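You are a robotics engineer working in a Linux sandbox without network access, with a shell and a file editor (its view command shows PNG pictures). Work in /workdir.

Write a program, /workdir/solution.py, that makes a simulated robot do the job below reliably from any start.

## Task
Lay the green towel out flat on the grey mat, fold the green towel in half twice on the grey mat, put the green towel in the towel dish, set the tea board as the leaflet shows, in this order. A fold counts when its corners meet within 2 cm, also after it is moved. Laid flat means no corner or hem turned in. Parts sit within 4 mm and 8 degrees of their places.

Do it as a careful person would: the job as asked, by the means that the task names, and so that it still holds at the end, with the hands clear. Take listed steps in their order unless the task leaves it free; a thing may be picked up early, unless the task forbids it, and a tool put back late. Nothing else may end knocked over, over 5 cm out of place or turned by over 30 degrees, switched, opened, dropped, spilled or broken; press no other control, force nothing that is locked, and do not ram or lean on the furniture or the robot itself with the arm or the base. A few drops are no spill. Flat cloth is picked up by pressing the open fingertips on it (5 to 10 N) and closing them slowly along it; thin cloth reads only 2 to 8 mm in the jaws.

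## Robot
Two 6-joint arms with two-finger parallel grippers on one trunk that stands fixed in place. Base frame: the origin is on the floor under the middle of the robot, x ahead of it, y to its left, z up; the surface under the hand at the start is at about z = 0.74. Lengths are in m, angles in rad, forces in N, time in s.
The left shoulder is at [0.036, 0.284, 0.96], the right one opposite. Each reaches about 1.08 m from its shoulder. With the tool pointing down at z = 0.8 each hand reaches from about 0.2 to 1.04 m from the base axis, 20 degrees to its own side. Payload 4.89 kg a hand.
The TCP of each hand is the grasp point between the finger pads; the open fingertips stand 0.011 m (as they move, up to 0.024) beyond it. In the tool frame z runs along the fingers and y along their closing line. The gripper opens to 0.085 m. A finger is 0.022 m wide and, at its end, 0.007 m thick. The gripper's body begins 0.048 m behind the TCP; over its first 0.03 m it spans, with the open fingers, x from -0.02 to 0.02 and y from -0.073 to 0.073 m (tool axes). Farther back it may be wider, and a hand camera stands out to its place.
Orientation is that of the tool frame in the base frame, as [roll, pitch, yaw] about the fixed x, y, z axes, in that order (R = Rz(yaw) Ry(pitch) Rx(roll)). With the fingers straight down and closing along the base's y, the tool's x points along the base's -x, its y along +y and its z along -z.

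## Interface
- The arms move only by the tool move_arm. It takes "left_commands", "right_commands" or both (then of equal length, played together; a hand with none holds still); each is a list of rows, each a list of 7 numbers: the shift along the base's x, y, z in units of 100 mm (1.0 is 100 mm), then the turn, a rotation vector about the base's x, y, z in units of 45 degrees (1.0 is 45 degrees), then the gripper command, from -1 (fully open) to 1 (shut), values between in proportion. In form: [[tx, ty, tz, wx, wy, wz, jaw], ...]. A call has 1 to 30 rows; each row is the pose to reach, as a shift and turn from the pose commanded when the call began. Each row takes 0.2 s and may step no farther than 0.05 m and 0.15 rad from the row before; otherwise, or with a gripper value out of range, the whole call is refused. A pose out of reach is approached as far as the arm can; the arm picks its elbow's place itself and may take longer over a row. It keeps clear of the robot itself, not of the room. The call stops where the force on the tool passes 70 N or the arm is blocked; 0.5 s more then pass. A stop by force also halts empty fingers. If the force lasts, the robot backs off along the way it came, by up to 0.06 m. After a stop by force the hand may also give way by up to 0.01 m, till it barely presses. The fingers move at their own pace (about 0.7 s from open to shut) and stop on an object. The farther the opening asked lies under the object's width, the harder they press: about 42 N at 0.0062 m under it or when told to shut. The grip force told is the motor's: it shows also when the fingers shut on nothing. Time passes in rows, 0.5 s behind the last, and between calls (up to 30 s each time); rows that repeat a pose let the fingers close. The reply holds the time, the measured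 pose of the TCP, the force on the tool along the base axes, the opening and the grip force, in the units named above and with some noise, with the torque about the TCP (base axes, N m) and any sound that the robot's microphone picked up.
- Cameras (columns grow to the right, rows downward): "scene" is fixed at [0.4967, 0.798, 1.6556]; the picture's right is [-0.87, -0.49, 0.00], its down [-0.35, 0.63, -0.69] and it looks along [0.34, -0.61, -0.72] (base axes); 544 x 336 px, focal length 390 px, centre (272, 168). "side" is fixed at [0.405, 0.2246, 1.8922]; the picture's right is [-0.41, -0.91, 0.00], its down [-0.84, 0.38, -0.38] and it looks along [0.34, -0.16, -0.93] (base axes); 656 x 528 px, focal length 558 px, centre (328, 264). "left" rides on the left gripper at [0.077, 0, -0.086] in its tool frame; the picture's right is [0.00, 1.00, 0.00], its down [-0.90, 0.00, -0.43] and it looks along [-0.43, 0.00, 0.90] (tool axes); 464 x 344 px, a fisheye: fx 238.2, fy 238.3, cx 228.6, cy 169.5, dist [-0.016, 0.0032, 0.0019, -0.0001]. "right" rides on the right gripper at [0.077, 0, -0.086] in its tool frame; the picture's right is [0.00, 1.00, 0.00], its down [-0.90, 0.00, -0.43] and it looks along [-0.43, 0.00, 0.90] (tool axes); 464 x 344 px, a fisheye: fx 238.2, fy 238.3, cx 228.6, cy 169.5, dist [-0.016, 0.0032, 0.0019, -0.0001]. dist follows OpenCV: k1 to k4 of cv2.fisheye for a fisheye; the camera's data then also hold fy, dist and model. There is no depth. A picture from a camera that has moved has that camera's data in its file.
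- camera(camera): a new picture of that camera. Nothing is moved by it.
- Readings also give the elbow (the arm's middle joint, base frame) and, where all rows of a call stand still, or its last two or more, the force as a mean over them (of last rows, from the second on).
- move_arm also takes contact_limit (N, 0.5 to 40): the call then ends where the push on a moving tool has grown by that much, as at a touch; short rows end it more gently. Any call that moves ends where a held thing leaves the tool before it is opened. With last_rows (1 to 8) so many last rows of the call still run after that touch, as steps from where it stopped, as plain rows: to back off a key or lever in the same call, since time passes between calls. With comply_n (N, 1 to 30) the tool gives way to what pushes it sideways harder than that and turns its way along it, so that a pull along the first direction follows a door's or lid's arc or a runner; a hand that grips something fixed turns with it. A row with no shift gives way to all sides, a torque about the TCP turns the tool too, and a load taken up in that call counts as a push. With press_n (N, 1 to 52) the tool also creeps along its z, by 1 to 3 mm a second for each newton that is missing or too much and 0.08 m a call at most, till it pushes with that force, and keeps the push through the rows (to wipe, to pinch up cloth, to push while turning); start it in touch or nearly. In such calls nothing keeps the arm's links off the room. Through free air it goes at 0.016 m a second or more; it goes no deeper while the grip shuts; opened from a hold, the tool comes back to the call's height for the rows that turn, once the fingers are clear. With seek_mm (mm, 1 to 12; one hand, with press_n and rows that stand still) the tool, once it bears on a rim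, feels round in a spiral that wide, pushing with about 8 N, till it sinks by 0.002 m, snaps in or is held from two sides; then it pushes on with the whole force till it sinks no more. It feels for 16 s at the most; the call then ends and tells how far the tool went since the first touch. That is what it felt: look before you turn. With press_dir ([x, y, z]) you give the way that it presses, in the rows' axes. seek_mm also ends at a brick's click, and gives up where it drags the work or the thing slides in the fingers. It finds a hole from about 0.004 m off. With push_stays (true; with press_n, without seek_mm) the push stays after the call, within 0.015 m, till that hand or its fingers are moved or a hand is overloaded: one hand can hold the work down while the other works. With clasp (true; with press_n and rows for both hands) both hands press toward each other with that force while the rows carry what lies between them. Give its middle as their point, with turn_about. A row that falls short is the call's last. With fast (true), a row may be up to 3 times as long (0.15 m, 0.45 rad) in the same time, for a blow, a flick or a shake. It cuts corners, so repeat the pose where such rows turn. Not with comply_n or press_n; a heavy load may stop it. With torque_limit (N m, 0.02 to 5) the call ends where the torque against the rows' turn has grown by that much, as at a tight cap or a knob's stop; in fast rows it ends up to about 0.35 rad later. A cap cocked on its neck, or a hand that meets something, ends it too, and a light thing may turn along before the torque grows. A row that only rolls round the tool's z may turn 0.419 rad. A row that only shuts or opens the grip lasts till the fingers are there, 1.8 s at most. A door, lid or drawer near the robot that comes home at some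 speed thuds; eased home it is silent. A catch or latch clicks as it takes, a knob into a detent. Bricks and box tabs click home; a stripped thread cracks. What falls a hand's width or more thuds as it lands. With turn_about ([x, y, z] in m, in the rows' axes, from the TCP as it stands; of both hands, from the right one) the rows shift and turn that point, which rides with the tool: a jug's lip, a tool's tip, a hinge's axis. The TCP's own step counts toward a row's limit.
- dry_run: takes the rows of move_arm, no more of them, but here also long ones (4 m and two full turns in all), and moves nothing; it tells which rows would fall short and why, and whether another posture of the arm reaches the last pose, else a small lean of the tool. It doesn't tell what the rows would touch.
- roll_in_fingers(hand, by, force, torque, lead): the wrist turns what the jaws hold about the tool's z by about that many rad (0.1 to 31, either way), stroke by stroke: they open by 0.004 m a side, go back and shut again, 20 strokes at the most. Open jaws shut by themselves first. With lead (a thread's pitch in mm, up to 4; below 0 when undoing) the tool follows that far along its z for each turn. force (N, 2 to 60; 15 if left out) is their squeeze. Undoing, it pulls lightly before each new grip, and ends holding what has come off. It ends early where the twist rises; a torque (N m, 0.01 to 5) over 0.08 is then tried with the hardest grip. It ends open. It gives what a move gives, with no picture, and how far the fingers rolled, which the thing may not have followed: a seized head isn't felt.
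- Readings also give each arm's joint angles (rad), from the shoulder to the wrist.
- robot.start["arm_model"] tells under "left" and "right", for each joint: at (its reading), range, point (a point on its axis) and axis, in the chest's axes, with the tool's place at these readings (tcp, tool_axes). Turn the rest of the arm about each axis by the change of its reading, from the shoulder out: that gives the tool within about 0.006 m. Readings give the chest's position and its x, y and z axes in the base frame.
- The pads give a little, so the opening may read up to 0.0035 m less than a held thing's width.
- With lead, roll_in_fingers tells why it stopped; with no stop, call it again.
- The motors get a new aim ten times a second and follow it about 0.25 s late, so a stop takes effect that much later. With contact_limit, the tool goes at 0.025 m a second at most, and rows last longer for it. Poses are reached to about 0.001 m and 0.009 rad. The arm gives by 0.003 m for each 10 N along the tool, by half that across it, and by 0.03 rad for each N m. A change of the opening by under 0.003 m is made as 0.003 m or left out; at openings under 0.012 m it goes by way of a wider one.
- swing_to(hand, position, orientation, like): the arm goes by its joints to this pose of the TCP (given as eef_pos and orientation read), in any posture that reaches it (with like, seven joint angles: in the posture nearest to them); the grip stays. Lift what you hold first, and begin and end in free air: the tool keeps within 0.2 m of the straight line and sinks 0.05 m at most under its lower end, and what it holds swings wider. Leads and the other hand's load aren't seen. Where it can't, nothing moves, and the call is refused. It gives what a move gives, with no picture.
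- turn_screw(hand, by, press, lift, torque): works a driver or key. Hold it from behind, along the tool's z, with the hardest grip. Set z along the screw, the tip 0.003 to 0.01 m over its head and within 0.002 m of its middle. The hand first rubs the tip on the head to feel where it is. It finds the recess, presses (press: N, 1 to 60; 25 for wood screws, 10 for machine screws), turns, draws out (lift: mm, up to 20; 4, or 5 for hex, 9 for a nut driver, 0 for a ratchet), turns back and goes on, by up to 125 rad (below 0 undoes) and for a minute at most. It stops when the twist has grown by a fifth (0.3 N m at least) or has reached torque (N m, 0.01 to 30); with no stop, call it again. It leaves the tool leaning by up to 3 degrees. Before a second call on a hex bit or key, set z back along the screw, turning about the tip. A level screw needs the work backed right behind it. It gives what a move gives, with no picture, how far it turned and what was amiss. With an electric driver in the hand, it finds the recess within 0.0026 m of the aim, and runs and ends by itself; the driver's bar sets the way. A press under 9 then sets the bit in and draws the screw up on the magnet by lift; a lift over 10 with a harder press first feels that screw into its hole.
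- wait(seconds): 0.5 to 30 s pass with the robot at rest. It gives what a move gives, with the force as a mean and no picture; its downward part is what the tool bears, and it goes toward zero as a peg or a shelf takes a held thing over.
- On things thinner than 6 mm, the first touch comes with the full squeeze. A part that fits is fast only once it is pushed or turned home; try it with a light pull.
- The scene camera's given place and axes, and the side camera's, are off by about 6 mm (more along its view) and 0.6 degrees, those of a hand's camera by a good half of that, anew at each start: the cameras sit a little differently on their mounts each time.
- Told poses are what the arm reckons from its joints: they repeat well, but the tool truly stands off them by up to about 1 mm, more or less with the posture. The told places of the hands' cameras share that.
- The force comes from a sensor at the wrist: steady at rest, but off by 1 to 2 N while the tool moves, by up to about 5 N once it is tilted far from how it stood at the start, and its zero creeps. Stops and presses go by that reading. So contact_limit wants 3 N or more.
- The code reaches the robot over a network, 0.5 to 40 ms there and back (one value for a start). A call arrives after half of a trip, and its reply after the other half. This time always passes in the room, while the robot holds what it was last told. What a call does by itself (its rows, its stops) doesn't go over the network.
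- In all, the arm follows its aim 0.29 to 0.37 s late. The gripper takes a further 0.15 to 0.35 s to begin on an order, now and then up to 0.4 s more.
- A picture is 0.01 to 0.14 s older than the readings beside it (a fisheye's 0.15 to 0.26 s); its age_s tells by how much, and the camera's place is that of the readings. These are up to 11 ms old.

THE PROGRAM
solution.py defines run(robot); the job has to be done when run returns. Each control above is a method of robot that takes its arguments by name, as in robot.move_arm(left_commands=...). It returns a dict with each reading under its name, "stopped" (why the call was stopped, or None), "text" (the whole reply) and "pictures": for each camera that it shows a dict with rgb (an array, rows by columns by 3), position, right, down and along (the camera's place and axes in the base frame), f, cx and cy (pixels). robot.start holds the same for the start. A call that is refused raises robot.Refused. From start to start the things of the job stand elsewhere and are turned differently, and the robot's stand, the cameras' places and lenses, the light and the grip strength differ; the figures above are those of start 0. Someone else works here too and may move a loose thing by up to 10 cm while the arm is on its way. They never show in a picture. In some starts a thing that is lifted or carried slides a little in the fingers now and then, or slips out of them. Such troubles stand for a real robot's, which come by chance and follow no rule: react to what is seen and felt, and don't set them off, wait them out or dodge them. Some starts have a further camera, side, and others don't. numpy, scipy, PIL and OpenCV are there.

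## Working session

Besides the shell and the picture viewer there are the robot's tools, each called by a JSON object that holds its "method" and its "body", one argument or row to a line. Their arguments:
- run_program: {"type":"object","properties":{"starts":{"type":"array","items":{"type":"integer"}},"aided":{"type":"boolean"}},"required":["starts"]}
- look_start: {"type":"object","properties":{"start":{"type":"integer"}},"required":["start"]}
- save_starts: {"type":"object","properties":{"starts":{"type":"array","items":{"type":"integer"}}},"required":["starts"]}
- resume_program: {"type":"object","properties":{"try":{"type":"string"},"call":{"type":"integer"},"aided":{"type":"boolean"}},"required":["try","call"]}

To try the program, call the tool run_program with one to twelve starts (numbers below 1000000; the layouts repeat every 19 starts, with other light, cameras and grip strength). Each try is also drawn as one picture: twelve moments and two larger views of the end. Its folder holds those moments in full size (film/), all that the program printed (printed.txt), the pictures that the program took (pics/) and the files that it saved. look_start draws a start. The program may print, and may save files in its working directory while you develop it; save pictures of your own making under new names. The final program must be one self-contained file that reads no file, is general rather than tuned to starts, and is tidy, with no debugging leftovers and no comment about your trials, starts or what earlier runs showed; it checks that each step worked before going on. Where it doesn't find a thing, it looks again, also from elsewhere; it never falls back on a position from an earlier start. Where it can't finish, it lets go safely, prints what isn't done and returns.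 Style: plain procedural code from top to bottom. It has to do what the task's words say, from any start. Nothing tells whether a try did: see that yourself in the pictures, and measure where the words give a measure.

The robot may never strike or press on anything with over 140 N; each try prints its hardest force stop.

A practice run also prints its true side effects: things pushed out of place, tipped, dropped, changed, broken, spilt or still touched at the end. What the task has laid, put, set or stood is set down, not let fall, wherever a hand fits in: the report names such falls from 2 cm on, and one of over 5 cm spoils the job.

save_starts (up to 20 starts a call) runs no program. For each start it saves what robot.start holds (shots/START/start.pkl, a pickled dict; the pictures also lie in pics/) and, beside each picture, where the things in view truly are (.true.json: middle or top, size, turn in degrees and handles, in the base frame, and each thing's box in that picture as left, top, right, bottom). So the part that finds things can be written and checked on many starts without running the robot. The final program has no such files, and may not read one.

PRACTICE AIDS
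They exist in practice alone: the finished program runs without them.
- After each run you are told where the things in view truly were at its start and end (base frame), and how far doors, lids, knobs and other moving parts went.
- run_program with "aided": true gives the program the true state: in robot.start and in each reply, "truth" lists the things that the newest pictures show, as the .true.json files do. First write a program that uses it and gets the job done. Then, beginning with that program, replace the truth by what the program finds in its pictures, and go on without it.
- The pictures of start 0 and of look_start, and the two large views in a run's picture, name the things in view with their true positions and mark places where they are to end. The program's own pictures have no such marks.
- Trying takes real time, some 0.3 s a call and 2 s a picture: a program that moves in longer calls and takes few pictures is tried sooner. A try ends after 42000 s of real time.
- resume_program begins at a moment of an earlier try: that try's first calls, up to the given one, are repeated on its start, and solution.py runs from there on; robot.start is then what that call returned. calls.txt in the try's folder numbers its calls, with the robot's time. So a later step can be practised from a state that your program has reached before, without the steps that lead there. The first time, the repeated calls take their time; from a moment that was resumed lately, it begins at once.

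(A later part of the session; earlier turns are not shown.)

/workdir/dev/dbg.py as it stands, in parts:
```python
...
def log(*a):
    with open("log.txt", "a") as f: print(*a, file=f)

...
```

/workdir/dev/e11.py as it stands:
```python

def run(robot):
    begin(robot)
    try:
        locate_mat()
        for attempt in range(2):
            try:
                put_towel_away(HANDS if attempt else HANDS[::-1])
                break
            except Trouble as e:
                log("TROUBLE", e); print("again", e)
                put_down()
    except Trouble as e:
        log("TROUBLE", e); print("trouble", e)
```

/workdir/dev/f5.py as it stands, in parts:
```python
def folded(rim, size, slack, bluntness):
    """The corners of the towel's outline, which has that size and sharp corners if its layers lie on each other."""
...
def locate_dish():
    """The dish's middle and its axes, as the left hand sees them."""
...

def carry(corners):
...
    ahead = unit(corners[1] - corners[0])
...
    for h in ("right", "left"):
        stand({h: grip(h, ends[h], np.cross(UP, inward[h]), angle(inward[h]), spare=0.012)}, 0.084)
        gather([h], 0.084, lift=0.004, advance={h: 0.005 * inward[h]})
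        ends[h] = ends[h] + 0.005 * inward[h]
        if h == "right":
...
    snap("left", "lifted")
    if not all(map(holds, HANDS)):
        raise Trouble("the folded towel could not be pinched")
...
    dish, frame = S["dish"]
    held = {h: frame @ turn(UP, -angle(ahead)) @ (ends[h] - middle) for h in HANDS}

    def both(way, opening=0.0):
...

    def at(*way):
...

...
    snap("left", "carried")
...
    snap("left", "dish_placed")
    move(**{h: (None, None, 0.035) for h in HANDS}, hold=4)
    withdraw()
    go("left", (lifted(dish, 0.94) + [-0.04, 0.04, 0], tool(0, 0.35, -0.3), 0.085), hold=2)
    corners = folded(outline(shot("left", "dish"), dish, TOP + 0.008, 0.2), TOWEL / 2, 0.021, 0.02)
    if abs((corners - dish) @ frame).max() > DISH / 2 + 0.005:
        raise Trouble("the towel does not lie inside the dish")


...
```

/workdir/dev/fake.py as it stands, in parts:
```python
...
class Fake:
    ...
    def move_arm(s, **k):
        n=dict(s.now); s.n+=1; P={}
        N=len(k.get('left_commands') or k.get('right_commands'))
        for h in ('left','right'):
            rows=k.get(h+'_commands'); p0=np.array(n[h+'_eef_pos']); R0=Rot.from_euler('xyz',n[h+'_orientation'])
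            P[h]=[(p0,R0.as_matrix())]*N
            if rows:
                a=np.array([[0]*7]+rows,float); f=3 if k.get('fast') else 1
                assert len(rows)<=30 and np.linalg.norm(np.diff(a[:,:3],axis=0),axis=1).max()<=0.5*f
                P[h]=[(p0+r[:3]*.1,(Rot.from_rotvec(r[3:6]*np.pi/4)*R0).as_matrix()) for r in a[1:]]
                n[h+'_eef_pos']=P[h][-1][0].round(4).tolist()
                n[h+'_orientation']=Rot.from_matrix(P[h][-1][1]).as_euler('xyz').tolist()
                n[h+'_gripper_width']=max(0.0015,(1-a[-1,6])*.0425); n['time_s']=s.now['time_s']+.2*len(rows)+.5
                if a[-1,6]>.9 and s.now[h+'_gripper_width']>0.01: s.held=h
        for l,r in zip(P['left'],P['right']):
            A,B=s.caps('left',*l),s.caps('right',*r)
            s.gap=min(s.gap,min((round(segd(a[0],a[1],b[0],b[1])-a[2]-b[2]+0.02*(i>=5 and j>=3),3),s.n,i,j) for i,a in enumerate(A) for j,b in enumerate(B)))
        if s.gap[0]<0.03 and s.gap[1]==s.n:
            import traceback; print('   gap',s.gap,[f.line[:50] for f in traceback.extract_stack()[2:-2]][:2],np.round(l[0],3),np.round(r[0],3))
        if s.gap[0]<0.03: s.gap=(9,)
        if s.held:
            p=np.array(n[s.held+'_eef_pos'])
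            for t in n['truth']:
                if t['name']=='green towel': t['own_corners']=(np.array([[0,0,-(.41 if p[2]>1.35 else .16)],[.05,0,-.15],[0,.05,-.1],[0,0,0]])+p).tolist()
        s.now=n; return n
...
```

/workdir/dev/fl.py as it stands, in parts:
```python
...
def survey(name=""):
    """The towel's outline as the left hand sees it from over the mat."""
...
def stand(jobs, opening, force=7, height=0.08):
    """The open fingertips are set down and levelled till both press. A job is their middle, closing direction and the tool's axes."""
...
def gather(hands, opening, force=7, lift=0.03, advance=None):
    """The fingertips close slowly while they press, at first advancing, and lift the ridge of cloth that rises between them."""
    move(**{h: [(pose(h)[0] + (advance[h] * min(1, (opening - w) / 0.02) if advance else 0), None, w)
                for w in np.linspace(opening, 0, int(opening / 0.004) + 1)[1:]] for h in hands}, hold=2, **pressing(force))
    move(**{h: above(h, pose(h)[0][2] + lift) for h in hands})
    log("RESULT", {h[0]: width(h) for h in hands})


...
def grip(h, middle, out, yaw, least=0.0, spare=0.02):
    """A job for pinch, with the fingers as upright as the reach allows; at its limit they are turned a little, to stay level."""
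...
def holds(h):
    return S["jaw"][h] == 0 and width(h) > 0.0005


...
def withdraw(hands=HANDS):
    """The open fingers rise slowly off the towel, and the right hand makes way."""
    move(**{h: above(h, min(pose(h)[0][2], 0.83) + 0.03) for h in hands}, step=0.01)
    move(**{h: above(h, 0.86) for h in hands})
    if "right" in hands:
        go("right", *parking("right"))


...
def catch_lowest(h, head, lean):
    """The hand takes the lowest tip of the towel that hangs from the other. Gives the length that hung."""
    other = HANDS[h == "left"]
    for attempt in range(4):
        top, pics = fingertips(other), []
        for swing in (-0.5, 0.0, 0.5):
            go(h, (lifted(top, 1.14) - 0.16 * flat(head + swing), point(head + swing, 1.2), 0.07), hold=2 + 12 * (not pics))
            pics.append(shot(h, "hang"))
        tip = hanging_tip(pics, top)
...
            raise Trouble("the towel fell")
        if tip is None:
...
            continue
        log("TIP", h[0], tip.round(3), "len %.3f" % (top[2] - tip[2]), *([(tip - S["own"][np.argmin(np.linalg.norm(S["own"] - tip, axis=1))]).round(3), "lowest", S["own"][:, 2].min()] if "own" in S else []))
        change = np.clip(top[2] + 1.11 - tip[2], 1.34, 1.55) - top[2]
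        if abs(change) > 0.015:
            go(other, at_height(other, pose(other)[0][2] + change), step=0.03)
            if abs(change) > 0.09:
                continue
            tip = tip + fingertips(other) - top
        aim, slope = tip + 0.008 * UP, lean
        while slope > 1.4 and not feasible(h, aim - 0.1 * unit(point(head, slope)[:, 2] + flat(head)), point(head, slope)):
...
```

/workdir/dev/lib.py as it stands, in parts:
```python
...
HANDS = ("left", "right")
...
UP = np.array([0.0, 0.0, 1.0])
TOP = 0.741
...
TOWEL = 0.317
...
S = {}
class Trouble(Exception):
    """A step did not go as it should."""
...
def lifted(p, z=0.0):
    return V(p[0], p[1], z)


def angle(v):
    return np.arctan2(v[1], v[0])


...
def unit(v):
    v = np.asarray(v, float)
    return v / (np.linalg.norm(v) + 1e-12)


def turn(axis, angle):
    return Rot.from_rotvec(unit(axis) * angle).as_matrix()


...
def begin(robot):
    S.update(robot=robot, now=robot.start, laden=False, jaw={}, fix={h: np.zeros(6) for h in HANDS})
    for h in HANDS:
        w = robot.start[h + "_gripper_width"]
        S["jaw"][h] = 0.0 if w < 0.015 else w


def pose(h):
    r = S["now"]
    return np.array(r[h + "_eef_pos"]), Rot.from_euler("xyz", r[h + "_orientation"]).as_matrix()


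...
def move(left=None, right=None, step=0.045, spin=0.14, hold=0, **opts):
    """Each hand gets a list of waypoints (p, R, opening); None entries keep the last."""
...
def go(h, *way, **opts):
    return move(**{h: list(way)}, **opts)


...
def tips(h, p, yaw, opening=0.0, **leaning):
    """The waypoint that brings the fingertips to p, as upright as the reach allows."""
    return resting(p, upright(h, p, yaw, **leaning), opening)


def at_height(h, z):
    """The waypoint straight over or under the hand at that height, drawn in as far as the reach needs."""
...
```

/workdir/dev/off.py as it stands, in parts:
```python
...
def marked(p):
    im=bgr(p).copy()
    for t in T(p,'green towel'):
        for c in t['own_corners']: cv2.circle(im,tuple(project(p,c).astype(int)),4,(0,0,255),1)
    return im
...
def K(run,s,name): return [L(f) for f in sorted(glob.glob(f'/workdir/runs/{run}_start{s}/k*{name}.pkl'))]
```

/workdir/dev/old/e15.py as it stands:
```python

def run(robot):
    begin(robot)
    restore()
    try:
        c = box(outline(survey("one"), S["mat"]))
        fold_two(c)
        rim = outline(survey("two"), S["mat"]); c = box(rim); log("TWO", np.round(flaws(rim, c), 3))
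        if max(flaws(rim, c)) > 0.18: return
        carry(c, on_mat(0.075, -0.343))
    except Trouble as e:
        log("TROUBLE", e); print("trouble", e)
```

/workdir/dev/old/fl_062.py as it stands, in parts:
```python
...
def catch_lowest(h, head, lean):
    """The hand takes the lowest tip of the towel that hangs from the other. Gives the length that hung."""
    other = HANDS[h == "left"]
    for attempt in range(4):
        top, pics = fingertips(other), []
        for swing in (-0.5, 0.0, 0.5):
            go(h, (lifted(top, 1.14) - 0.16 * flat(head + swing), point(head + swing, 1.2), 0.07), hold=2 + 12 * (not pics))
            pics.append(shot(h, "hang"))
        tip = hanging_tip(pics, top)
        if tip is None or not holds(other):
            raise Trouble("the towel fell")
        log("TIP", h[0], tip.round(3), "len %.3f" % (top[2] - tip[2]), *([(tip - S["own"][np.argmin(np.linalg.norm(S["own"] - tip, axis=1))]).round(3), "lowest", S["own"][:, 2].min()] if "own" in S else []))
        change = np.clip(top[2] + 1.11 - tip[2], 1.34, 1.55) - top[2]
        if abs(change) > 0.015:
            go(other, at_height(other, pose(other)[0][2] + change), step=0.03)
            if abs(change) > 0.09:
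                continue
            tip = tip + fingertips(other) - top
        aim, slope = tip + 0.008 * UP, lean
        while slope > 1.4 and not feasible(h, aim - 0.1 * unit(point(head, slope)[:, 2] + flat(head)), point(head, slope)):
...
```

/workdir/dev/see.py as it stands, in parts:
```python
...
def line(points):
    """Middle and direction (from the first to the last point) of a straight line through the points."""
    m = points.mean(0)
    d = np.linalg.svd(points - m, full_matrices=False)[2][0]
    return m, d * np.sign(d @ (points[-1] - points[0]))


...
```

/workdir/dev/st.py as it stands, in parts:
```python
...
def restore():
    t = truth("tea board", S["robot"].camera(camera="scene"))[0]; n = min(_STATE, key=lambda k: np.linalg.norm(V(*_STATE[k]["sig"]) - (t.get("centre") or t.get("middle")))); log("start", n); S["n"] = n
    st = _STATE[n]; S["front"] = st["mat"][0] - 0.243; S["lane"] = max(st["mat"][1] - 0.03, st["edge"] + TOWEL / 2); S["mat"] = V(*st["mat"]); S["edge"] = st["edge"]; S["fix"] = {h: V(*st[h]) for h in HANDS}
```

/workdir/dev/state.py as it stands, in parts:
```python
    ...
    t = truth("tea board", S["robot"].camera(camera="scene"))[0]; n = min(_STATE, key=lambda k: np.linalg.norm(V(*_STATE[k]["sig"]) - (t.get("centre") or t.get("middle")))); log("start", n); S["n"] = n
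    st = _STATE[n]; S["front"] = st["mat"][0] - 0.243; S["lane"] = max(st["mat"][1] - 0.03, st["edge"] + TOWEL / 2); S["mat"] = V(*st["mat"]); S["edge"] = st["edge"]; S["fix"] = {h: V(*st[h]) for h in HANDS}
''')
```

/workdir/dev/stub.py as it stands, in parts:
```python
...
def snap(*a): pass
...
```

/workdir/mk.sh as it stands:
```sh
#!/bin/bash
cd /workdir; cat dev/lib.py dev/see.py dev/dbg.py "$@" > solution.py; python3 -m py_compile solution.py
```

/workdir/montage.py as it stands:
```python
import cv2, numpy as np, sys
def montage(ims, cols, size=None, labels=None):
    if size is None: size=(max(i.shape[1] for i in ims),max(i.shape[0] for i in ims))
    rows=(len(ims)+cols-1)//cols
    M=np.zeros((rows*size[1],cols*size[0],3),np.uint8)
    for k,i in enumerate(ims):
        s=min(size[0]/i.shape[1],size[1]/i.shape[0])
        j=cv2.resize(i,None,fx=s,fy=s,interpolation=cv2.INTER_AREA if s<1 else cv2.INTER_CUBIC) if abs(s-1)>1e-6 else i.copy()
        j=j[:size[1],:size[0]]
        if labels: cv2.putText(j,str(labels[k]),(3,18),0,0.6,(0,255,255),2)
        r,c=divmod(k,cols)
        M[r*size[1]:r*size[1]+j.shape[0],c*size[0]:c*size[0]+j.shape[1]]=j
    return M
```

```bash
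cd /workdir; cp dev/f5.py dev/old/f5_A.py; python3 - <<'E'
s=open('dev/f5.py').read()
a=s.index('def carry(corners)'); b=s.index('    go("left", (lifted(dish, 0.94)')
s=s[:a]+'''def carry(corners):
    """Each hand straddles an end of the first crease. They draw the towel over the dish's rim, which combs its layers, and lay it in."""
    ahead = unit(corners[1] - corners[0])
    across = np.cross(UP, ahead)
    inward = {"left": unit(across - ahead), "right": unit(across + ahead)}
    ends = {"left": corners[1] + 0.026 * inward["left"], "right": corners[0] + 0.026 * inward["right"]}
    for h in ("right", "left"):
        stand({h: grip(h, ends[h], np.cross(UP, inward[h]), angle(inward[h]), spare=0.012)}, 0.084)
        gather([h], 0.084, lift=0.004, advance={h: 0.005 * inward[h]})
        ends[h] = ends[h] + 0.005 * inward[h]
        if h == "right":
            go(h, tips(h, lifted(ends[h], TOP + 0.008), angle(inward[h]), least=0.5))
    snap("left", "lifted")
    if not all(map(holds, HANDS)):
        raise Trouble("the folded towel could not be pinched")
    middle = (corners[0] + corners[1]) / 2 + 0.022 * across
    dish, frame = S["dish"]
    held = {h: frame @ turn(UP, -angle(ahead)) @ (ends[h] - middle) for h in HANDS}

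    def both(way, opening=0.0):
        return {h: [tips(h, lifted(p, TOP + z) + held[h], angle(frame[:, 0]) + yaw, opening, level=0.75, spare=0.008, least=least) for p, z in way]
                for h, yaw, least in (("left", 0.75 * np.pi, 0.0), ("right", 0.25 * np.pi, 0.5))}

    def at(*way):
        return [(dish + frame @ [-0.003, y, 0], z) for y, z in way]

    start = at((0.15, 0))[0][0]
    move(**both([(middle + 0.04 * across, 0.09), ((middle + start) / 2 + 0.06 * across, 0.175), (start, 0.175)]), step=0.025, hold=2)
    snap("left", "carried")
    move(**both(at((0.14, 0.155), (0.09, 0.11), (0.0, 0.055), (-0.05, 0.025), (-0.066, 0.011))), step=0.018, hold=1)
    snap("left", "dish_placed")
    move(**{h: (None, None, 0.035) for h in HANDS}, hold=4)
    withdraw()
'''+s[b:]
open('dev/f5.py','w').write(s)
s=open('dev/fl.py').read()
s=s.replace('''        if tip is None or not holds(other):
            raise Trouble("the towel fell")
''','''        if not holds(other) or tip is None and top[2] < 1.37:
            raise Trouble("the towel fell")
        if tip is None:
            go(other, at_height(other, pose(other)[0][2] + 1.35 - top[2]), step=0.03)
            continue
''')
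open('dev/fl.py','w').write(s)
E
./mk.sh dev/fl.py dev/f5.py dev/e11.py; python3 dev/fake.py 8 0 7 9 16 1 2>&1 | cut -c1-200
```

```text
('the towel is not where it was laid',) ['carry(folded(survey("two"), TOWEL / 2, 0.017, 0.02))', 'corners = folded(outline(shot("left", "dish"), dish, TOP + 0']
RESULT {'l': 0.003}
again the towel is not where it was laid
8 ok 757 gap [0.03, 42.0, 5.0, 3.0] spare {'left': [0.008, 190.0], 'right': [0.017, 9.0]}
('the towel is not where it was laid',) ['carry(folded(survey("two"), TOWEL / 2, 0.017, 0.02))', 'corners = folded(outline(shot("left", "dish"), dish, TOP + 0']
RESULT {'l': 0.003}
again the towel is not where it was laid
0 ok 756 gap [0.032, 187.0, 3.0, 5.0] spare {'left': [0.005, 213.0], 'right': [0.008, 9.0]}
   gap (np.float64(0.025), 180, 3, 5) ['carry(folded(survey("two"), TOWEL / 2, 0.017, 0.02', 'stand({h: grip(h, ends[h], np.cross(UP, inward[h])'] [0.76  0.303 0.755] [0.636 0.306 0.775]
   gap (np.float64(0.025), 181, 3, 5) ['carry(folded(survey("two"), TOWEL / 2, 0.017, 0.02', 'stand({h: grip(h, ends[h], np.cross(UP, inward[h])'] [0.76  0.303 0.755] [0.636 0.306 0.775]
   gap (np.float64(0.025), 182, 3, 5) ['carry(folded(survey("two"), TOWEL / 2, 0.017, 0.02', 'stand({h: grip(h, ends[h], np.cross(UP, inward[h])'] [0.76  0.303 0.755] [0.636 0.306 0.775]
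   gap (np.float64(0.025), 183, 3, 5) ['carry(folded(survey("two"), TOWEL / 2, 0.017, 0.02', 'stand({h: grip(h, ends[h], np.cross(UP, inward[h])'] [0.76  0.303 0.755] [0.636 0.306 0.775]
   gap (np.float64(0.025), 184, 3, 5) ['carry(folded(survey("two"), TOWEL / 2, 0.017, 0.02', 'stand({h: grip(h, ends[h], np.cross(UP, inward[h])'] [0.76  0.303 0.755] [0.636 0.306 0.775]
   gap (np.float64(0.025), 185, 3, 5) ['carry(folded(survey("two"), TOWEL / 2, 0.017, 0.02', 'stand({h: grip(h, ends[h], np.cross(UP, inward[h])'] [0.76  0.303 0.755] [0.636 0.306 0.775]
   gap (np.float64(0.025), 186, 3, 5) ['carry(folded(survey("two"), TOWEL / 2, 0.017, 0.02', 'stand({h: grip(h, ends[h], np.cross(UP, inward[h])'] [0.76  0.303 0.755] [0.636 0.306 0.775]
   gap (np.float64(0.024), 187, 3, 5) ['carry(folded(survey("two"), TOWEL / 2, 0.017, 0.02', 'gather([h], 0.084, lift=0.004, advance={h: 0.005 *'] [0.756 0.307 0.755] [0.636 0.306 0.775]
   gap (np.float64(0.026), 188, 3, 5) ['carry(folded(survey("two"), TOWEL / 2, 0.017, 0.02', 'gather([h], 0.084, lift=0.004, advance={h: 0.005 *'] [0.756 0.307 0.759] [0.636 0.306 0.775]
   gap (np.float64(0.027), 189, 3, 5) ['carry(folded(survey("two"), TOWEL / 2, 0.017, 0.02', 'move(**both([(middle + 0.04 * across, 0.09), ((mid'] [0.944 0.274 0.94 ] [0.819 0.273 0.942]
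('the towel is not where it was laid',) ['carry(folded(survey("two"), TOWEL / 2, 0.017, 0.02))', 'corners = folded(outline(shot("left", "dish"), dish, TOP + 0']
RESULT {'l': 0.003}
again the towel is not where it was laid
   gap (np.float64(0.025), 358, 3, 5) ['carry(folded(survey("two"), TOWEL / 2, 0.017, 0.02', 'stand({h: grip(h, ends[h], np.cross(UP, inward[h])'] [0.76  0.303 0.755] [0.636 0.306 0.775]
   gap (np.float64(0.025), 359, 3, 5) ['carry(folded(survey("two"), TOWEL / 2, 0.017, 0.02', 'stand({h: grip(h, ends[h], np.cross(UP, inward[h])'] [0.76  0.303 0.755] [0.636 0.306 0.775]
   gap (np.float64(0.025), 360, 3, 5) ['carry(folded(survey("two"), TOWEL / 2, 0.017, 0.02', 'stand({h: grip(h, ends[h], np.cross(UP, inward[h])'] [0.76  0.303 0.755] [0.636 0.306 0.775]
   gap (np.float64(0.025), 361, 3, 5) ['carry(folded(survey("two"), TOWEL / 2, 0.017, 0.02', 'stand({h: grip(h, ends[h], np.cross(UP, inward[h])'] [0.76  0.303 0.755] [0.636 0.306 0.775]
   gap (np.float64(0.025), 362, 3, 5) ['carry(folded(survey("two"), TOWEL / 2, 0.017, 0.02', 'stand({h: grip(h, ends[h], np.cross(UP, inward[h])'] [0.76  0.303 0.755] [0.636 0.306 0.775]
   gap (np.float64(0.025), 363, 3, 5) ['carry(folded(survey("two"), TOWEL / 2, 0.017, 0.02', 'stand({h: grip(h, ends[h], np.cross(UP, inward[h])'] [0.76  0.303 0.755] [0.636 0.306 0.775]
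   gap (np.float64(0.025), 364, 3, 5) ['carry(folded(survey("two"), TOWEL / 2, 0.017, 0.02', 'stand({h: grip(h, ends[h], np.cross(UP, inward[h])'] [0.76  0.303 0.755] [0.636 0.306 0.775]
   gap (np.float64(0.024), 365, 3, 5) ['carry(folded(survey("two"), TOWEL / 2, 0.017, 0.02', 'gather([h], 0.084, lift=0.004, advance={h: 0.005 *'] [0.756 0.307 0.755] [0.636 0.306 0.775]
   gap (np.float64(0.026), 366, 3, 5) ['carry(folded(survey("two"), TOWEL / 2, 0.017, 0.02', 'gather([h], 0.084, lift=0.004, advance={h: 0.005 *'] [0.756 0.307 0.759] [0.636 0.306 0.775]
   gap (np.float64(0.027), 367, 3, 5) ['carry(folded(survey("two"), TOWEL / 2, 0.017, 0.02', 'move(**both([(middle + 0.04 * across, 0.09), ((mid'] [0.944 0.274 0.94 ] [0.819 0.273 0.942]
7 ok 758 gap [0.031, 372.0, 0.0, 7.0] spare {'left': [0.007, 193.0], 'right': [0.001, 10.0]}
   gap (np.float64(0.029), 180, 3, 5) ['carry(folded(survey("two"), TOWEL / 2, 0.017, 0.02', 'stand({h: grip(h, ends[h], np.cross(UP, inward[h])'] [0.76  0.253 0.755] [0.636 0.256 0.775]
   gap (np.float64(0.029), 181, 3, 5) ['carry(folded(survey("two"), TOWEL / 2, 0.017, 0.02', 'stand({h: grip(h, ends[h], np.cross(UP, inward[h])'] [0.76  0.253 0.755] [0.636 0.256 0.775]
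   gap (np.float64(0.029), 182, 3, 5) ['carry(folded(survey("two"), TOWEL / 2, 0.017, 0.02', 'stand({h: grip(h, ends[h], np.cross(UP, inward[h])'] [0.76  0.253 0.755] [0.636 0.256 0.775]
   gap (np.float64(0.029), 183, 3, 5) ['carry(folded(survey("two"), TOWEL / 2, 0.017, 0.02', 'stand({h: grip(h, ends[h], np.cross(UP, inward[h])'] [0.76  0.253 0.755] [0.636 0.256 0.775]
   gap (np.float64(0.029), 184, 3, 5) ['carry(folded(survey("two"), TOWEL / 2, 0.017, 0.02', 'stand({h: grip(h, ends[h], np.cross(UP, inward[h])'] [0.76  0.253 0.755] [0.636 0.256 0.775]
   gap (np.float64(0.029), 185, 3, 5) ['carry(folded(survey("two"), TOWEL / 2, 0.017, 0.02', 'stand({h: grip(h, ends[h], np.cross(UP, inward[h])'] [0.76  0.253 0.755] [0.636 0.256 0.775]
   gap (np.float64(0.029), 186, 3, 5) ['carry(folded(survey("two"), TOWEL / 2, 0.017, 0.02', 'stand({h: grip(h, ends[h], np.cross(UP, inward[h])'] [0.76  0.253 0.755] [0.636 0.256 0.775]
   gap (np.float64(0.028), 187, 3, 5) ['carry(folded(survey("two"), TOWEL / 2, 0.017, 0.02', 'gather([h], 0.084, lift=0.004, advance={h: 0.005 *'] [0.756 0.257 0.755] [0.636 0.256 0.775]
('the towel is not where it was laid',) ['carry(folded(survey("two"), TOWEL / 2, 0.017, 0.02))', 'corners = folded(outline(shot("left", "dish"), dish, TOP + 0']
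RESULT {'l': 0.003}
again the towel is not where it was laid
   gap (np.float64(0.029), 358, 3, 5) ['carry(folded(survey("two"), TOWEL / 2, 0.017, 0.02', 'stand({h: grip(h, ends[h], np.cross(UP, inward[h])'] [0.76  0.253 0.755] [0.636 0.256 0.775]
   gap (np.float64(0.029), 359, 3, 5) ['carry(folded(survey("two"), TOWEL / 2, 0.017, 0.02', 'stand({h: grip(h, ends[h], np.cross(UP, inward[h])'] [0.76  0.253 0.755] [0.636 0.256 0.775]
   gap (np.float64(0.029), 360, 3, 5) ['carry(folded(survey("two"), TOWEL / 2, 0.017, 0.02', 'stand({h: grip(h, ends[h], np.cross(UP, inward[h])'] [0.76  0.253 0.755] [0.636 0.256 0.775]
   gap (np.float64(0.029), 361, 3, 5) ['carry(folded(survey("two"), TOWEL / 2, 0.017, 0.02', 'stand({h: grip(h, ends[h], np.cross(UP, inward[h])'] [0.76  0.253 0.755] [0.636 0.256 0.775]
   gap (np.float64(0.029), 362, 3, 5) ['carry(folded(survey("two"), TOWEL / 2, 0.017, 0.02', 'stand({h: grip(h, ends[h], np.cross(UP, inward[h])'] [0.76  0.253 0.755] [0.636 0.256 0.775]
   gap (np.float64(0.029), 363, 3, 5) ['carry(folded(survey("two"), TOWEL / 2, 0.017, 0.02', 'stand({h: grip(h, ends[h], np.cross(UP, inward[h])'] [0.76  0.253 0.755] [0.636 0.256 0.775]
   gap (np.float64(0.029), 364, 3, 5) ['carry(folded(survey("two"), TOWEL / 2, 0.017, 0.02', 'stand({h: grip(h, ends[h], np.cross(UP, inward[h])'] [0.76  0.253 0.755] [0.636 0.256 0.775]
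   gap (np.float64(0.028), 365, 3, 5) ['carry(folded(survey("two"), TOWEL / 2, 0.017, 0.02', 'gather([h], 0.084, lift=0.004, advance={h: 0.005 *'] [0.756 0.257 0.755] [0.636 0.256 0.775]
9 ok 757 gap [0.03, 366.0, 3.0, 5.0] spare {'left': [0.007, 193.0], 'right': [0.005, 21.0]}
('the towel is not where it was laid',) ['carry(folded(survey("two"), TOWEL / 2, 0.017, 0.02))', 'corners = folded(outline(shot("left", "dish"), dish, TOP + 0']
RESULT {'l': 0.003}
again the towel is not where it was laid
16 ok 758 gap [0.037, 180.0, 3.0, 5.0] spare {'left': [0.008, 189.0], 'right': [0.007, 9.0]}
   gap (np.float64(0.028), 180, 3, 5) ['carry(folded(survey("two"), TOWEL / 2, 0.017, 0.02', 'stand({h: grip(h, ends[h], np.cross(UP, inward[h])'] [0.76  0.261 0.755] [0.636 0.264 0.775]
   gap (np.float64(0.028), 181, 3, 5) ['carry(folded(survey("two"), TOWEL / 2, 0.017, 0.02', 'stand({h: grip(h, ends[h], np.cross(UP, inward[h])'] [0.76  0.261 0.755] [0.636 0.264 0.775]
   gap (np.float64(0.028), 182, 3, 5) ['carry(folded(survey("two"), TOWEL / 2, 0.017, 0.02', 'stand({h: grip(h, ends[h], np.cross(UP, inward[h])'] [0.76  0.261 0.755] [0.636 0.264 0.775]
   gap (np.float64(0.028), 183, 3, 5) ['carry(folded(survey("two"), TOWEL / 2, 0.017, 0.02', 'stand({h: grip(h, ends[h], np.cross(UP, inward[h])'] [0.76  0.261 0.755] [0.636 0.264 0.775]
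   gap (np.float64(0.028), 184, 3, 5) ['carry(folded(survey("two"), TOWEL / 2, 0.017, 0.02', 'stand({h: grip(h, ends[h], np.cross(UP, inward[h])'] [0.76  0.261 0.755] [0.636 0.264 0.775]
   gap (np.float64(0.028), 185, 3, 5) ['carry(folded(survey("two"), TOWEL / 2, 0.017, 0.02', 'stand({h: grip(h, ends[h], np.cross(UP, inward[h])'] [0.76  0.261 0.755] [0.636 0.264 0.775]
   gap (np.float64(0.028), 186, 3, 5) ['carry(folded(survey("two"), TOWEL / 2, 0.017, 0.02', 'stand({h: grip(h, ends[h], np.cross(UP, inward[h])'] [0.76  0.261 0.755] [0.636 0.264 0.775]
   gap (np.float64(0.028), 187, 3, 5) ['carry(folded(survey("two"), TOWEL / 2, 0.017, 0.02', 'gather([h], 0.084, lift=0.004, advance={h: 0.005 *'] [0.756 0.265 0.755] [0.636 0.264 0.775]
   gap (np.float64(0.029), 188, 3, 5) ['carry(folded(survey("two"), TOWEL / 2, 0.017, 0.02', 'gather([h], 0.084, lift=0.004, advance={h: 0.005 *'] [0.756 0.265 0.759] [0.636 0.264 0.775]
('the towel is not where it was laid',) ['carry(folded(survey("two"), TOWEL / 2, 0.017, 0.02))', 'corners = folded(outline(shot("left", "dish"), dish, TOP + 0']
RESULT {'l': 0.003}
again the towel is not where it was laid
   gap (np.float64(0.028), 358, 3, 5) ['carry(folded(survey("two"), TOWEL / 2, 0.017, 0.02', 'stand({h: grip(h, ends[h], np.cross(UP, inward[h])'] [0.76  0.261 0.755] [0.636 0.264 0.775]
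   gap (np.float64(0.028), 359, 3, 5) ['carry(folded(survey("two"), TOWEL / 2, 0.017, 0.02', 'stand({h: grip(h, ends[h], np.cross(UP, inward[h])'] [0.76  0.261 0.755] [0.636 0.264 0.775]
   gap (np.float64(0.028), 360, 3, 5) ['carry(folded(survey("two"), TOWEL / 2, 0.017, 0.02', 'stand({h: grip(h, ends[h], np.cross(UP, inward[h])'] [0.76  0.261 0.755] [0.636 0.264 0.775]
   gap (np.float64(0.028), 361, 3, 5) ['carry(folded(survey("two"), TOWEL / 2, 0.017, 0.02', 'stand({h: grip(h, ends[h], np.cross(UP, inward[h])'] [0.76  0.261 0.755] [0.636 0.264 0.775]
   gap (np.float64(0.028), 362, 3, 5) ['carry(folded(survey("two"), TOWEL / 2, 0.017, 0.02', 'stand({h: grip(h, ends[h], np.cross(UP, inward[h])'] [0.76  0.261 0.755] [0.636 0.264 0.775]
   gap (np.float64(0.028), 363, 3, 5) ['carry(folded(survey("two"), TOWEL / 2, 0.017, 0.02', 'stand({h: grip(h, ends[h], np.cross(UP, inward[h])'] [0.76  0.261 0.755] [0.636 0.264 0.775]
   gap (np.float64(0.028), 364, 3, 5) ['carry(folded(survey("two"), TOWEL / 2, 0.017, 0.02', 'stand({h: grip(h, ends[h], np.cross(UP, inward[h])'] [0.76  0.261 0.755] [0.636 0.264 0.775]
   gap (np.float64(0.028), 365, 3, 5) ['carry(folded(survey("two"), TOWEL / 2, 0.017, 0.02', 'gather([h], 0.084, lift=0.004, advance={h: 0.005 *'] [0.756 0.265 0.755] [0.636 0.264 0.775]
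   gap (np.float64(0.029), 366, 3, 5) ['carry(folded(survey("two"), TOWEL / 2, 0.017, 0.02', 'gather([h], 0.084, lift=0.004, advance={h: 0.005 *'] [0.756 0.265 0.759] [0.636 0.264 0.775]
1 ok 759 gap [0.03, 367.0, 3.0, 5.0] spare {'left': [0.006, 193.0], 'right': [0.007, 21.0]}
```

```bash
cd /workdir; sed -i 's/least=0.5))$/least=0.6))/; s/("right", 0.25 \* np.pi, 0.5))/("right", 0.25 * np.pi, 0.6))/' dev/f5.py; grep -n "0\.6))" dev/f5.py
python3 - <<'E'
s=open('/workdir/dev/fake.py').read()
s=s.replace("""import traceback; print('   gap',s.gap,[f.line[:50] for f in traceback.extract_stack()[2:-2]][:2],np.round(l[0],3),np.round(r[0],3))""","""import traceback; key=tuple(f.name for f in traceback.extract_stack()[3:-2])[:3]
            if key not in s.__dict__.setdefault('told',set()): s.told.add(key); print('   gap',float(s.gap[0]),s.gap[1:],key,np.round(l[0],3),np.round(r[0],3))""")
open('/workdir/dev/fake.py','w').write(s)
s=open('/workdir/dev/state.py').read()
s=s.replace('''S["lane"] = max(st["mat"][1] - 0.03, st["edge"] + TOWEL / 2);''','''S["side"] = st["mat"][1] - 0.68; S["lane"] = max(min(st["mat"][1] - 0.03, 0.4), st["edge"] - 0.008 + TOWEL / 2);''')
open('/workdir/dev/state.py','w').write(s)
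E
./mk.sh dev/fl.py dev/f5.py dev/e11.py; python3 dev/fake.py 8 7 1 2>&1 | grep -v "not where\|RESULT" | cut -c1-200
for s in 65 66 61 59; do echo $s; grep -n camera runs/068_start$s/calls.txt | awk '{print $1}' | cut -d: -f2 | tr '\n' ' ' | cut -c1-400; echo; ls runs/068_start$s | grep -n "two\|dishlook\|placed" | tr '\n' ' '; echo; done
```

```text
122:            go(h, tips(h, lifted(ends[h], TOP + 0.008), angle(inward[h]), least=0.6))
132:                for h, yaw, least in (("left", 0.75 * np.pi, 0.0), ("right", 0.25 * np.pi, 0.6))}
8 ok 757 gap [0.03, 42.0, 5.0, 3.0] spare {'left': [0.008, 190.0], 'right': [0.017, 9.0]}
7 ok 758 gap [0.031, 194.0, 0.0, 7.0] spare {'left': [0.007, 193.0], 'right': [0.001, 10.0]}
1 ok 759 gap [0.044, 159.0, 0.0, 3.0] spare {'left': [0.006, 193.0], 'right': [0.007, 21.0]}
65
3 5 7 10 12 14 16 18 30 32 34 41 43 45 53 66 68 73 79 85 91 97 103 109 117 119 122 127 129 136 138 140 150 154 157 159 165 167 181 183 185 191 198 200 211 213 215 219 222 224 226 233 235 237 241 244 246 248 256 258 260 268 277 279 284 

29:k026_left_placed.pkl 39:k036_left_placed.pkl 40:k037_left_dishlook.pkl 41:k038_left_two.pkl 44:k041_left_dish_placed.pkl 
66
3 5 7 9 12 14 16 18 20 28 30 32 36 39 41 43 50 52 54 62 71 73 78 85 91 97 104 111 118 120 123 128 130 137 139 141 152 156 159 161 167 169 182 184 186 192 199 201 210 212 214 

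33:k030_left_placed.pkl 43:k040_left_placed.pkl 44:k041_left_dishlook.pkl 45:k042_left_two.pkl 48:k045_left_dish_placed.pkl 
61
3 5 7 10 12 14 16 18 26 28 30 38 40 42 50 59 61 66 73 79 85 91 97 106 108 111 116 118 125 127 129 140 144 147 149 155 157 170 172 174 180 

28:k025_left_placed.pkl 38:k035_left_placed.pkl 39:k036_left_dishlook.pkl 40:k037_left_two.pkl 43:k040_left_dish_placed.pkl 
59
3 5 7 10 12 14 16 18 29 31 33 41 43 45 53 62 64 69 75 81 87 93 99 106 108 111 116 118 125 127 129 145 149 152 154 160 162 175 177 179 185 

28:k025_left_placed.pkl 38:k035_left_placed.pkl 39:k036_left_dishlook.pkl 40:k037_left_two.pkl 43:k040_left_dish_placed.pkl 
```

```bash
cd /workdir; python3 dev/state.py 068 65 66 61 59 62 67 > dev/e15.py; cat >> dev/e15.py <<'E'

def run(robot):
    begin(robot); restore()
    try:
        locate_dish()
        carry(folded(survey("two"), TOWEL / 2, 0.017, 0.02))
    except Trouble as e:
        log("TROUBLE", e); print("trouble", e)
E
./mk.sh dev/fl.py dev/f5.py dev/e15.py; head -c 600 dev/e15.py
```

```text
_STATE = {65: {'left': [0.00031, -0.00286, -0.00508, 0.00015, -0.00193, -0.00567], 'mat': [0.8102, 0.271, 0.0], 'right': [-0.00162, -0.0022, 0.00236, 0.00218, 0.00561, 0.00273], 'edge': 0.092, 'sig': [0.652, -0.04, 0.75]}, 66: {'left': [0.00095, -0.00088, 0.00243, 0.00686, -0.00344, -0.00167], 'mat': [0.8102, 0.4193, 0.0], 'right': [0.00014, 0.00127, -0.00627, 0.00838, -0.00641, 0.00612], 'edge': 0.224, 'sig': [0.673, 0.078, 0.75]}, 61: {'left': [0.00191, -0.00179, -0.00606, 0.00549, 0.01433, -0.01284], 'mat': [0.8109, 0.3676, 0.0], 'right': [0.00131, 0.00534, 0.00964, -0.00033, -0.00542, 0.00
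```

{"method": "resume_program", "body": {
  "try": "068_start65",
  "call": 163,
  "aided": true
}}

```text
start 65: the program ran to its end; ended at 405 s after 33 calls; force stops 0; side effects: none; picture: runs/070_start65/film.png
truly, at the start (base frame, m): green towel middle [0.936, -0.315, 0.76], its own corners [[0.973, -0.251, 0.741], [1.013, -0.382, 0.741], [0.925, -0.319, 0.785], [0.909, -0.203, 0.742]], 25% lying open; grey mat top [0.81, 0.27, 0.741], turned -90.0 degrees; towel dish top [0.885, -0.073, 0.744], turned -90.0 degrees; tea board middle [0.652, -0.04, 0.75], turned 97.0 degrees; clay teapot middle [0.702, -0.227, 0.766], turned -98.0 degrees; tea strainer middle [0.684, -0.373, 0.759], turned -75.0 degrees; teapot lid middle [0.789, -0.361, 0.756], turned -102.0 degrees; tasting cup middle [0.613, -0.198, 0.757], turned 180.0 degrees; tasting cup middle [0.611, -0.284, 0.757], turned 61.0 degrees; tasting cup middle [0.617, -0.379, 0.757], turned -81.0 degrees; leaflet middle [0.57, -0.547, 0.873], turned 0.0 degrees; brown sugar jar middle [0.605, -0.705, 0.807], turned 0.0 degrees; towel dish middle [0.885, -0.073, 0.75], turned -90.0 degrees
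truly, at the end (base frame, m): green towel middle [0.869, -0.093, 0.754], its own corners [[0.787, -0.039, 0.747], [0.787, -0.042, 0.746], [0.789, -0.039, 0.745], [0.836, -0.044, 0.745]], 24% lying open; grey mat top [0.81, 0.27, 0.741], turned -90.0 degrees; towel dish top [0.885, -0.073, 0.744], turned -90.0 degrees; tea board middle [0.652, -0.04, 0.75], turned 97.0 degrees; clay teapot middle [0.702, -0.227, 0.766], turned -98.0 degrees; tea strainer middle [0.684, -0.373, 0.759], turned -75.0 degrees; teapot lid middle [0.789, -0.361, 0.756], turned -102.0 degrees; tasting cup middle [0.613, -0.198, 0.757], turned 180.0 degrees; tasting cup middle [0.611, -0.284, 0.757], turned 61.0 degrees; tasting cup middle [0.617, -0.379, 0.757], turned -81.0 degrees; towel dish middle [0.885, -0.073, 0.75], turned -90.0 degrees; leaflet middle [1.177, -0.181, 0.873], turned -97.0 degrees
```

```bash
cd /workdir; cat runs/070_start65/log.txt | cut -c1-220; cat > dev/cv.py <<'E'
"""cv.py RUN START names... : the pictures with these names, towel corners marked"""
from off import *
run,s=sys.argv[1:3]
ims=[marked(p) for n in sys.argv[3:] for p in K(run,s,n)]
rows=[np.hstack(ims[i:i+3]+[np.zeros_like(ims[0])]*(3-len(ims[i:i+3]))) for i in range(0,len(ims),3)]
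cv2.imwrite('/workdir/v/a.png',np.vstack(rows))
E
rm -f v/a.png; python3 dev/cv.py 070 65 two lifted carried dish_placed left_dish
```

```text
start 65
   towel dishlook open 0.25 own [[0.616, 0.234, 0.747], [0.618, 0.241, 0.746], [0.621, 0.246, 0.746], [0.623, 0.235, 0.742]] top 0.769 spread 0.013 k1
dish [ 0.8822 -0.073   0.    ] 6.661338147750939e-16 0.9485593438148499
   towel two open 0.25 own [[0.616, 0.234, 0.747], [0.618, 0.241, 0.746], [0.621, 0.246, 0.746], [0.623, 0.235, 0.742]] top 0.769 spread 0.013 k2
FOLDED [0.157 0.158] blunt 0.009 [0.698 0.168 0.   ]
   share r 0.34 F5.8 rise0.0 z0.7410 lean0.00
flicker t=347.8 wall=1026 stopped in row 1 (right hand): the held thing left the tool; | l [0.7004, 0.2712, 1.0908] F[-0.4, 0.2, 0.0] w=0.0852 | r [0.6374, 0.1077, 0.7549] F[0.6, -0.7, 2.8] w=0.0776
flicker t=354.9 wall=1063 stopped in row 19 (right hand): the held thing left the tool | l [0.7005, 0.2712, 1.0908] F[-0.3, 0.3, -0.1] w=0.0852 | r [0.6407, 0.1126, 0.7652] F[0.7, 0.7, 0.9] w=0.008
RESULT {'r': 0.0056}
   share l 0.77 F5.9 rise0.0 z0.7419 lean0.01
   share l 0.99 F7.9 rise-0.5 z0.7415 lean0.01
   share l 1.06 F7.4 rise-1.1 z0.7416 lean0.01
   share l 0.97 F6.7 rise-1.7 z0.7413 lean0.01
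   share l 0.28 F6.5 rise-2.2 z0.7414 lean0.02
RESULT {'l': 0.0048}
   towel lifted open 0.19 own [[0.607, 0.2, 0.743], [0.612, 0.199, 0.742], [0.615, 0.203, 0.742], [0.622, 0.208, 0.742]] top 0.801 spread 0.017 k3
   towel carried open 0.14 own [[0.775, 0.121, 0.89], [0.78, 0.116, 0.891], [0.781, 0.118, 0.887], [0.807, 0.108, 0.873]] top 0.967 spread 0.038 k4
   towel dish_placed open 0.19 own [[0.787, -0.052, 0.746], [0.787, -0.056, 0.745], [0.79, -0.051, 0.745], [0.836, -0.049, 0.745]] top 0.804 spread 0.049 k5
   towel dish open 0.24 own [[0.787, -0.039, 0.747], [0.787, -0.042, 0.746], [0.789, -0.039, 0.745], [0.836, -0.044, 0.745]] top 0.78 spread 0.049 k6
FOLDED [0.147 0.151] blunt 0.019 [ 0.873 -0.092  0.   ]
```

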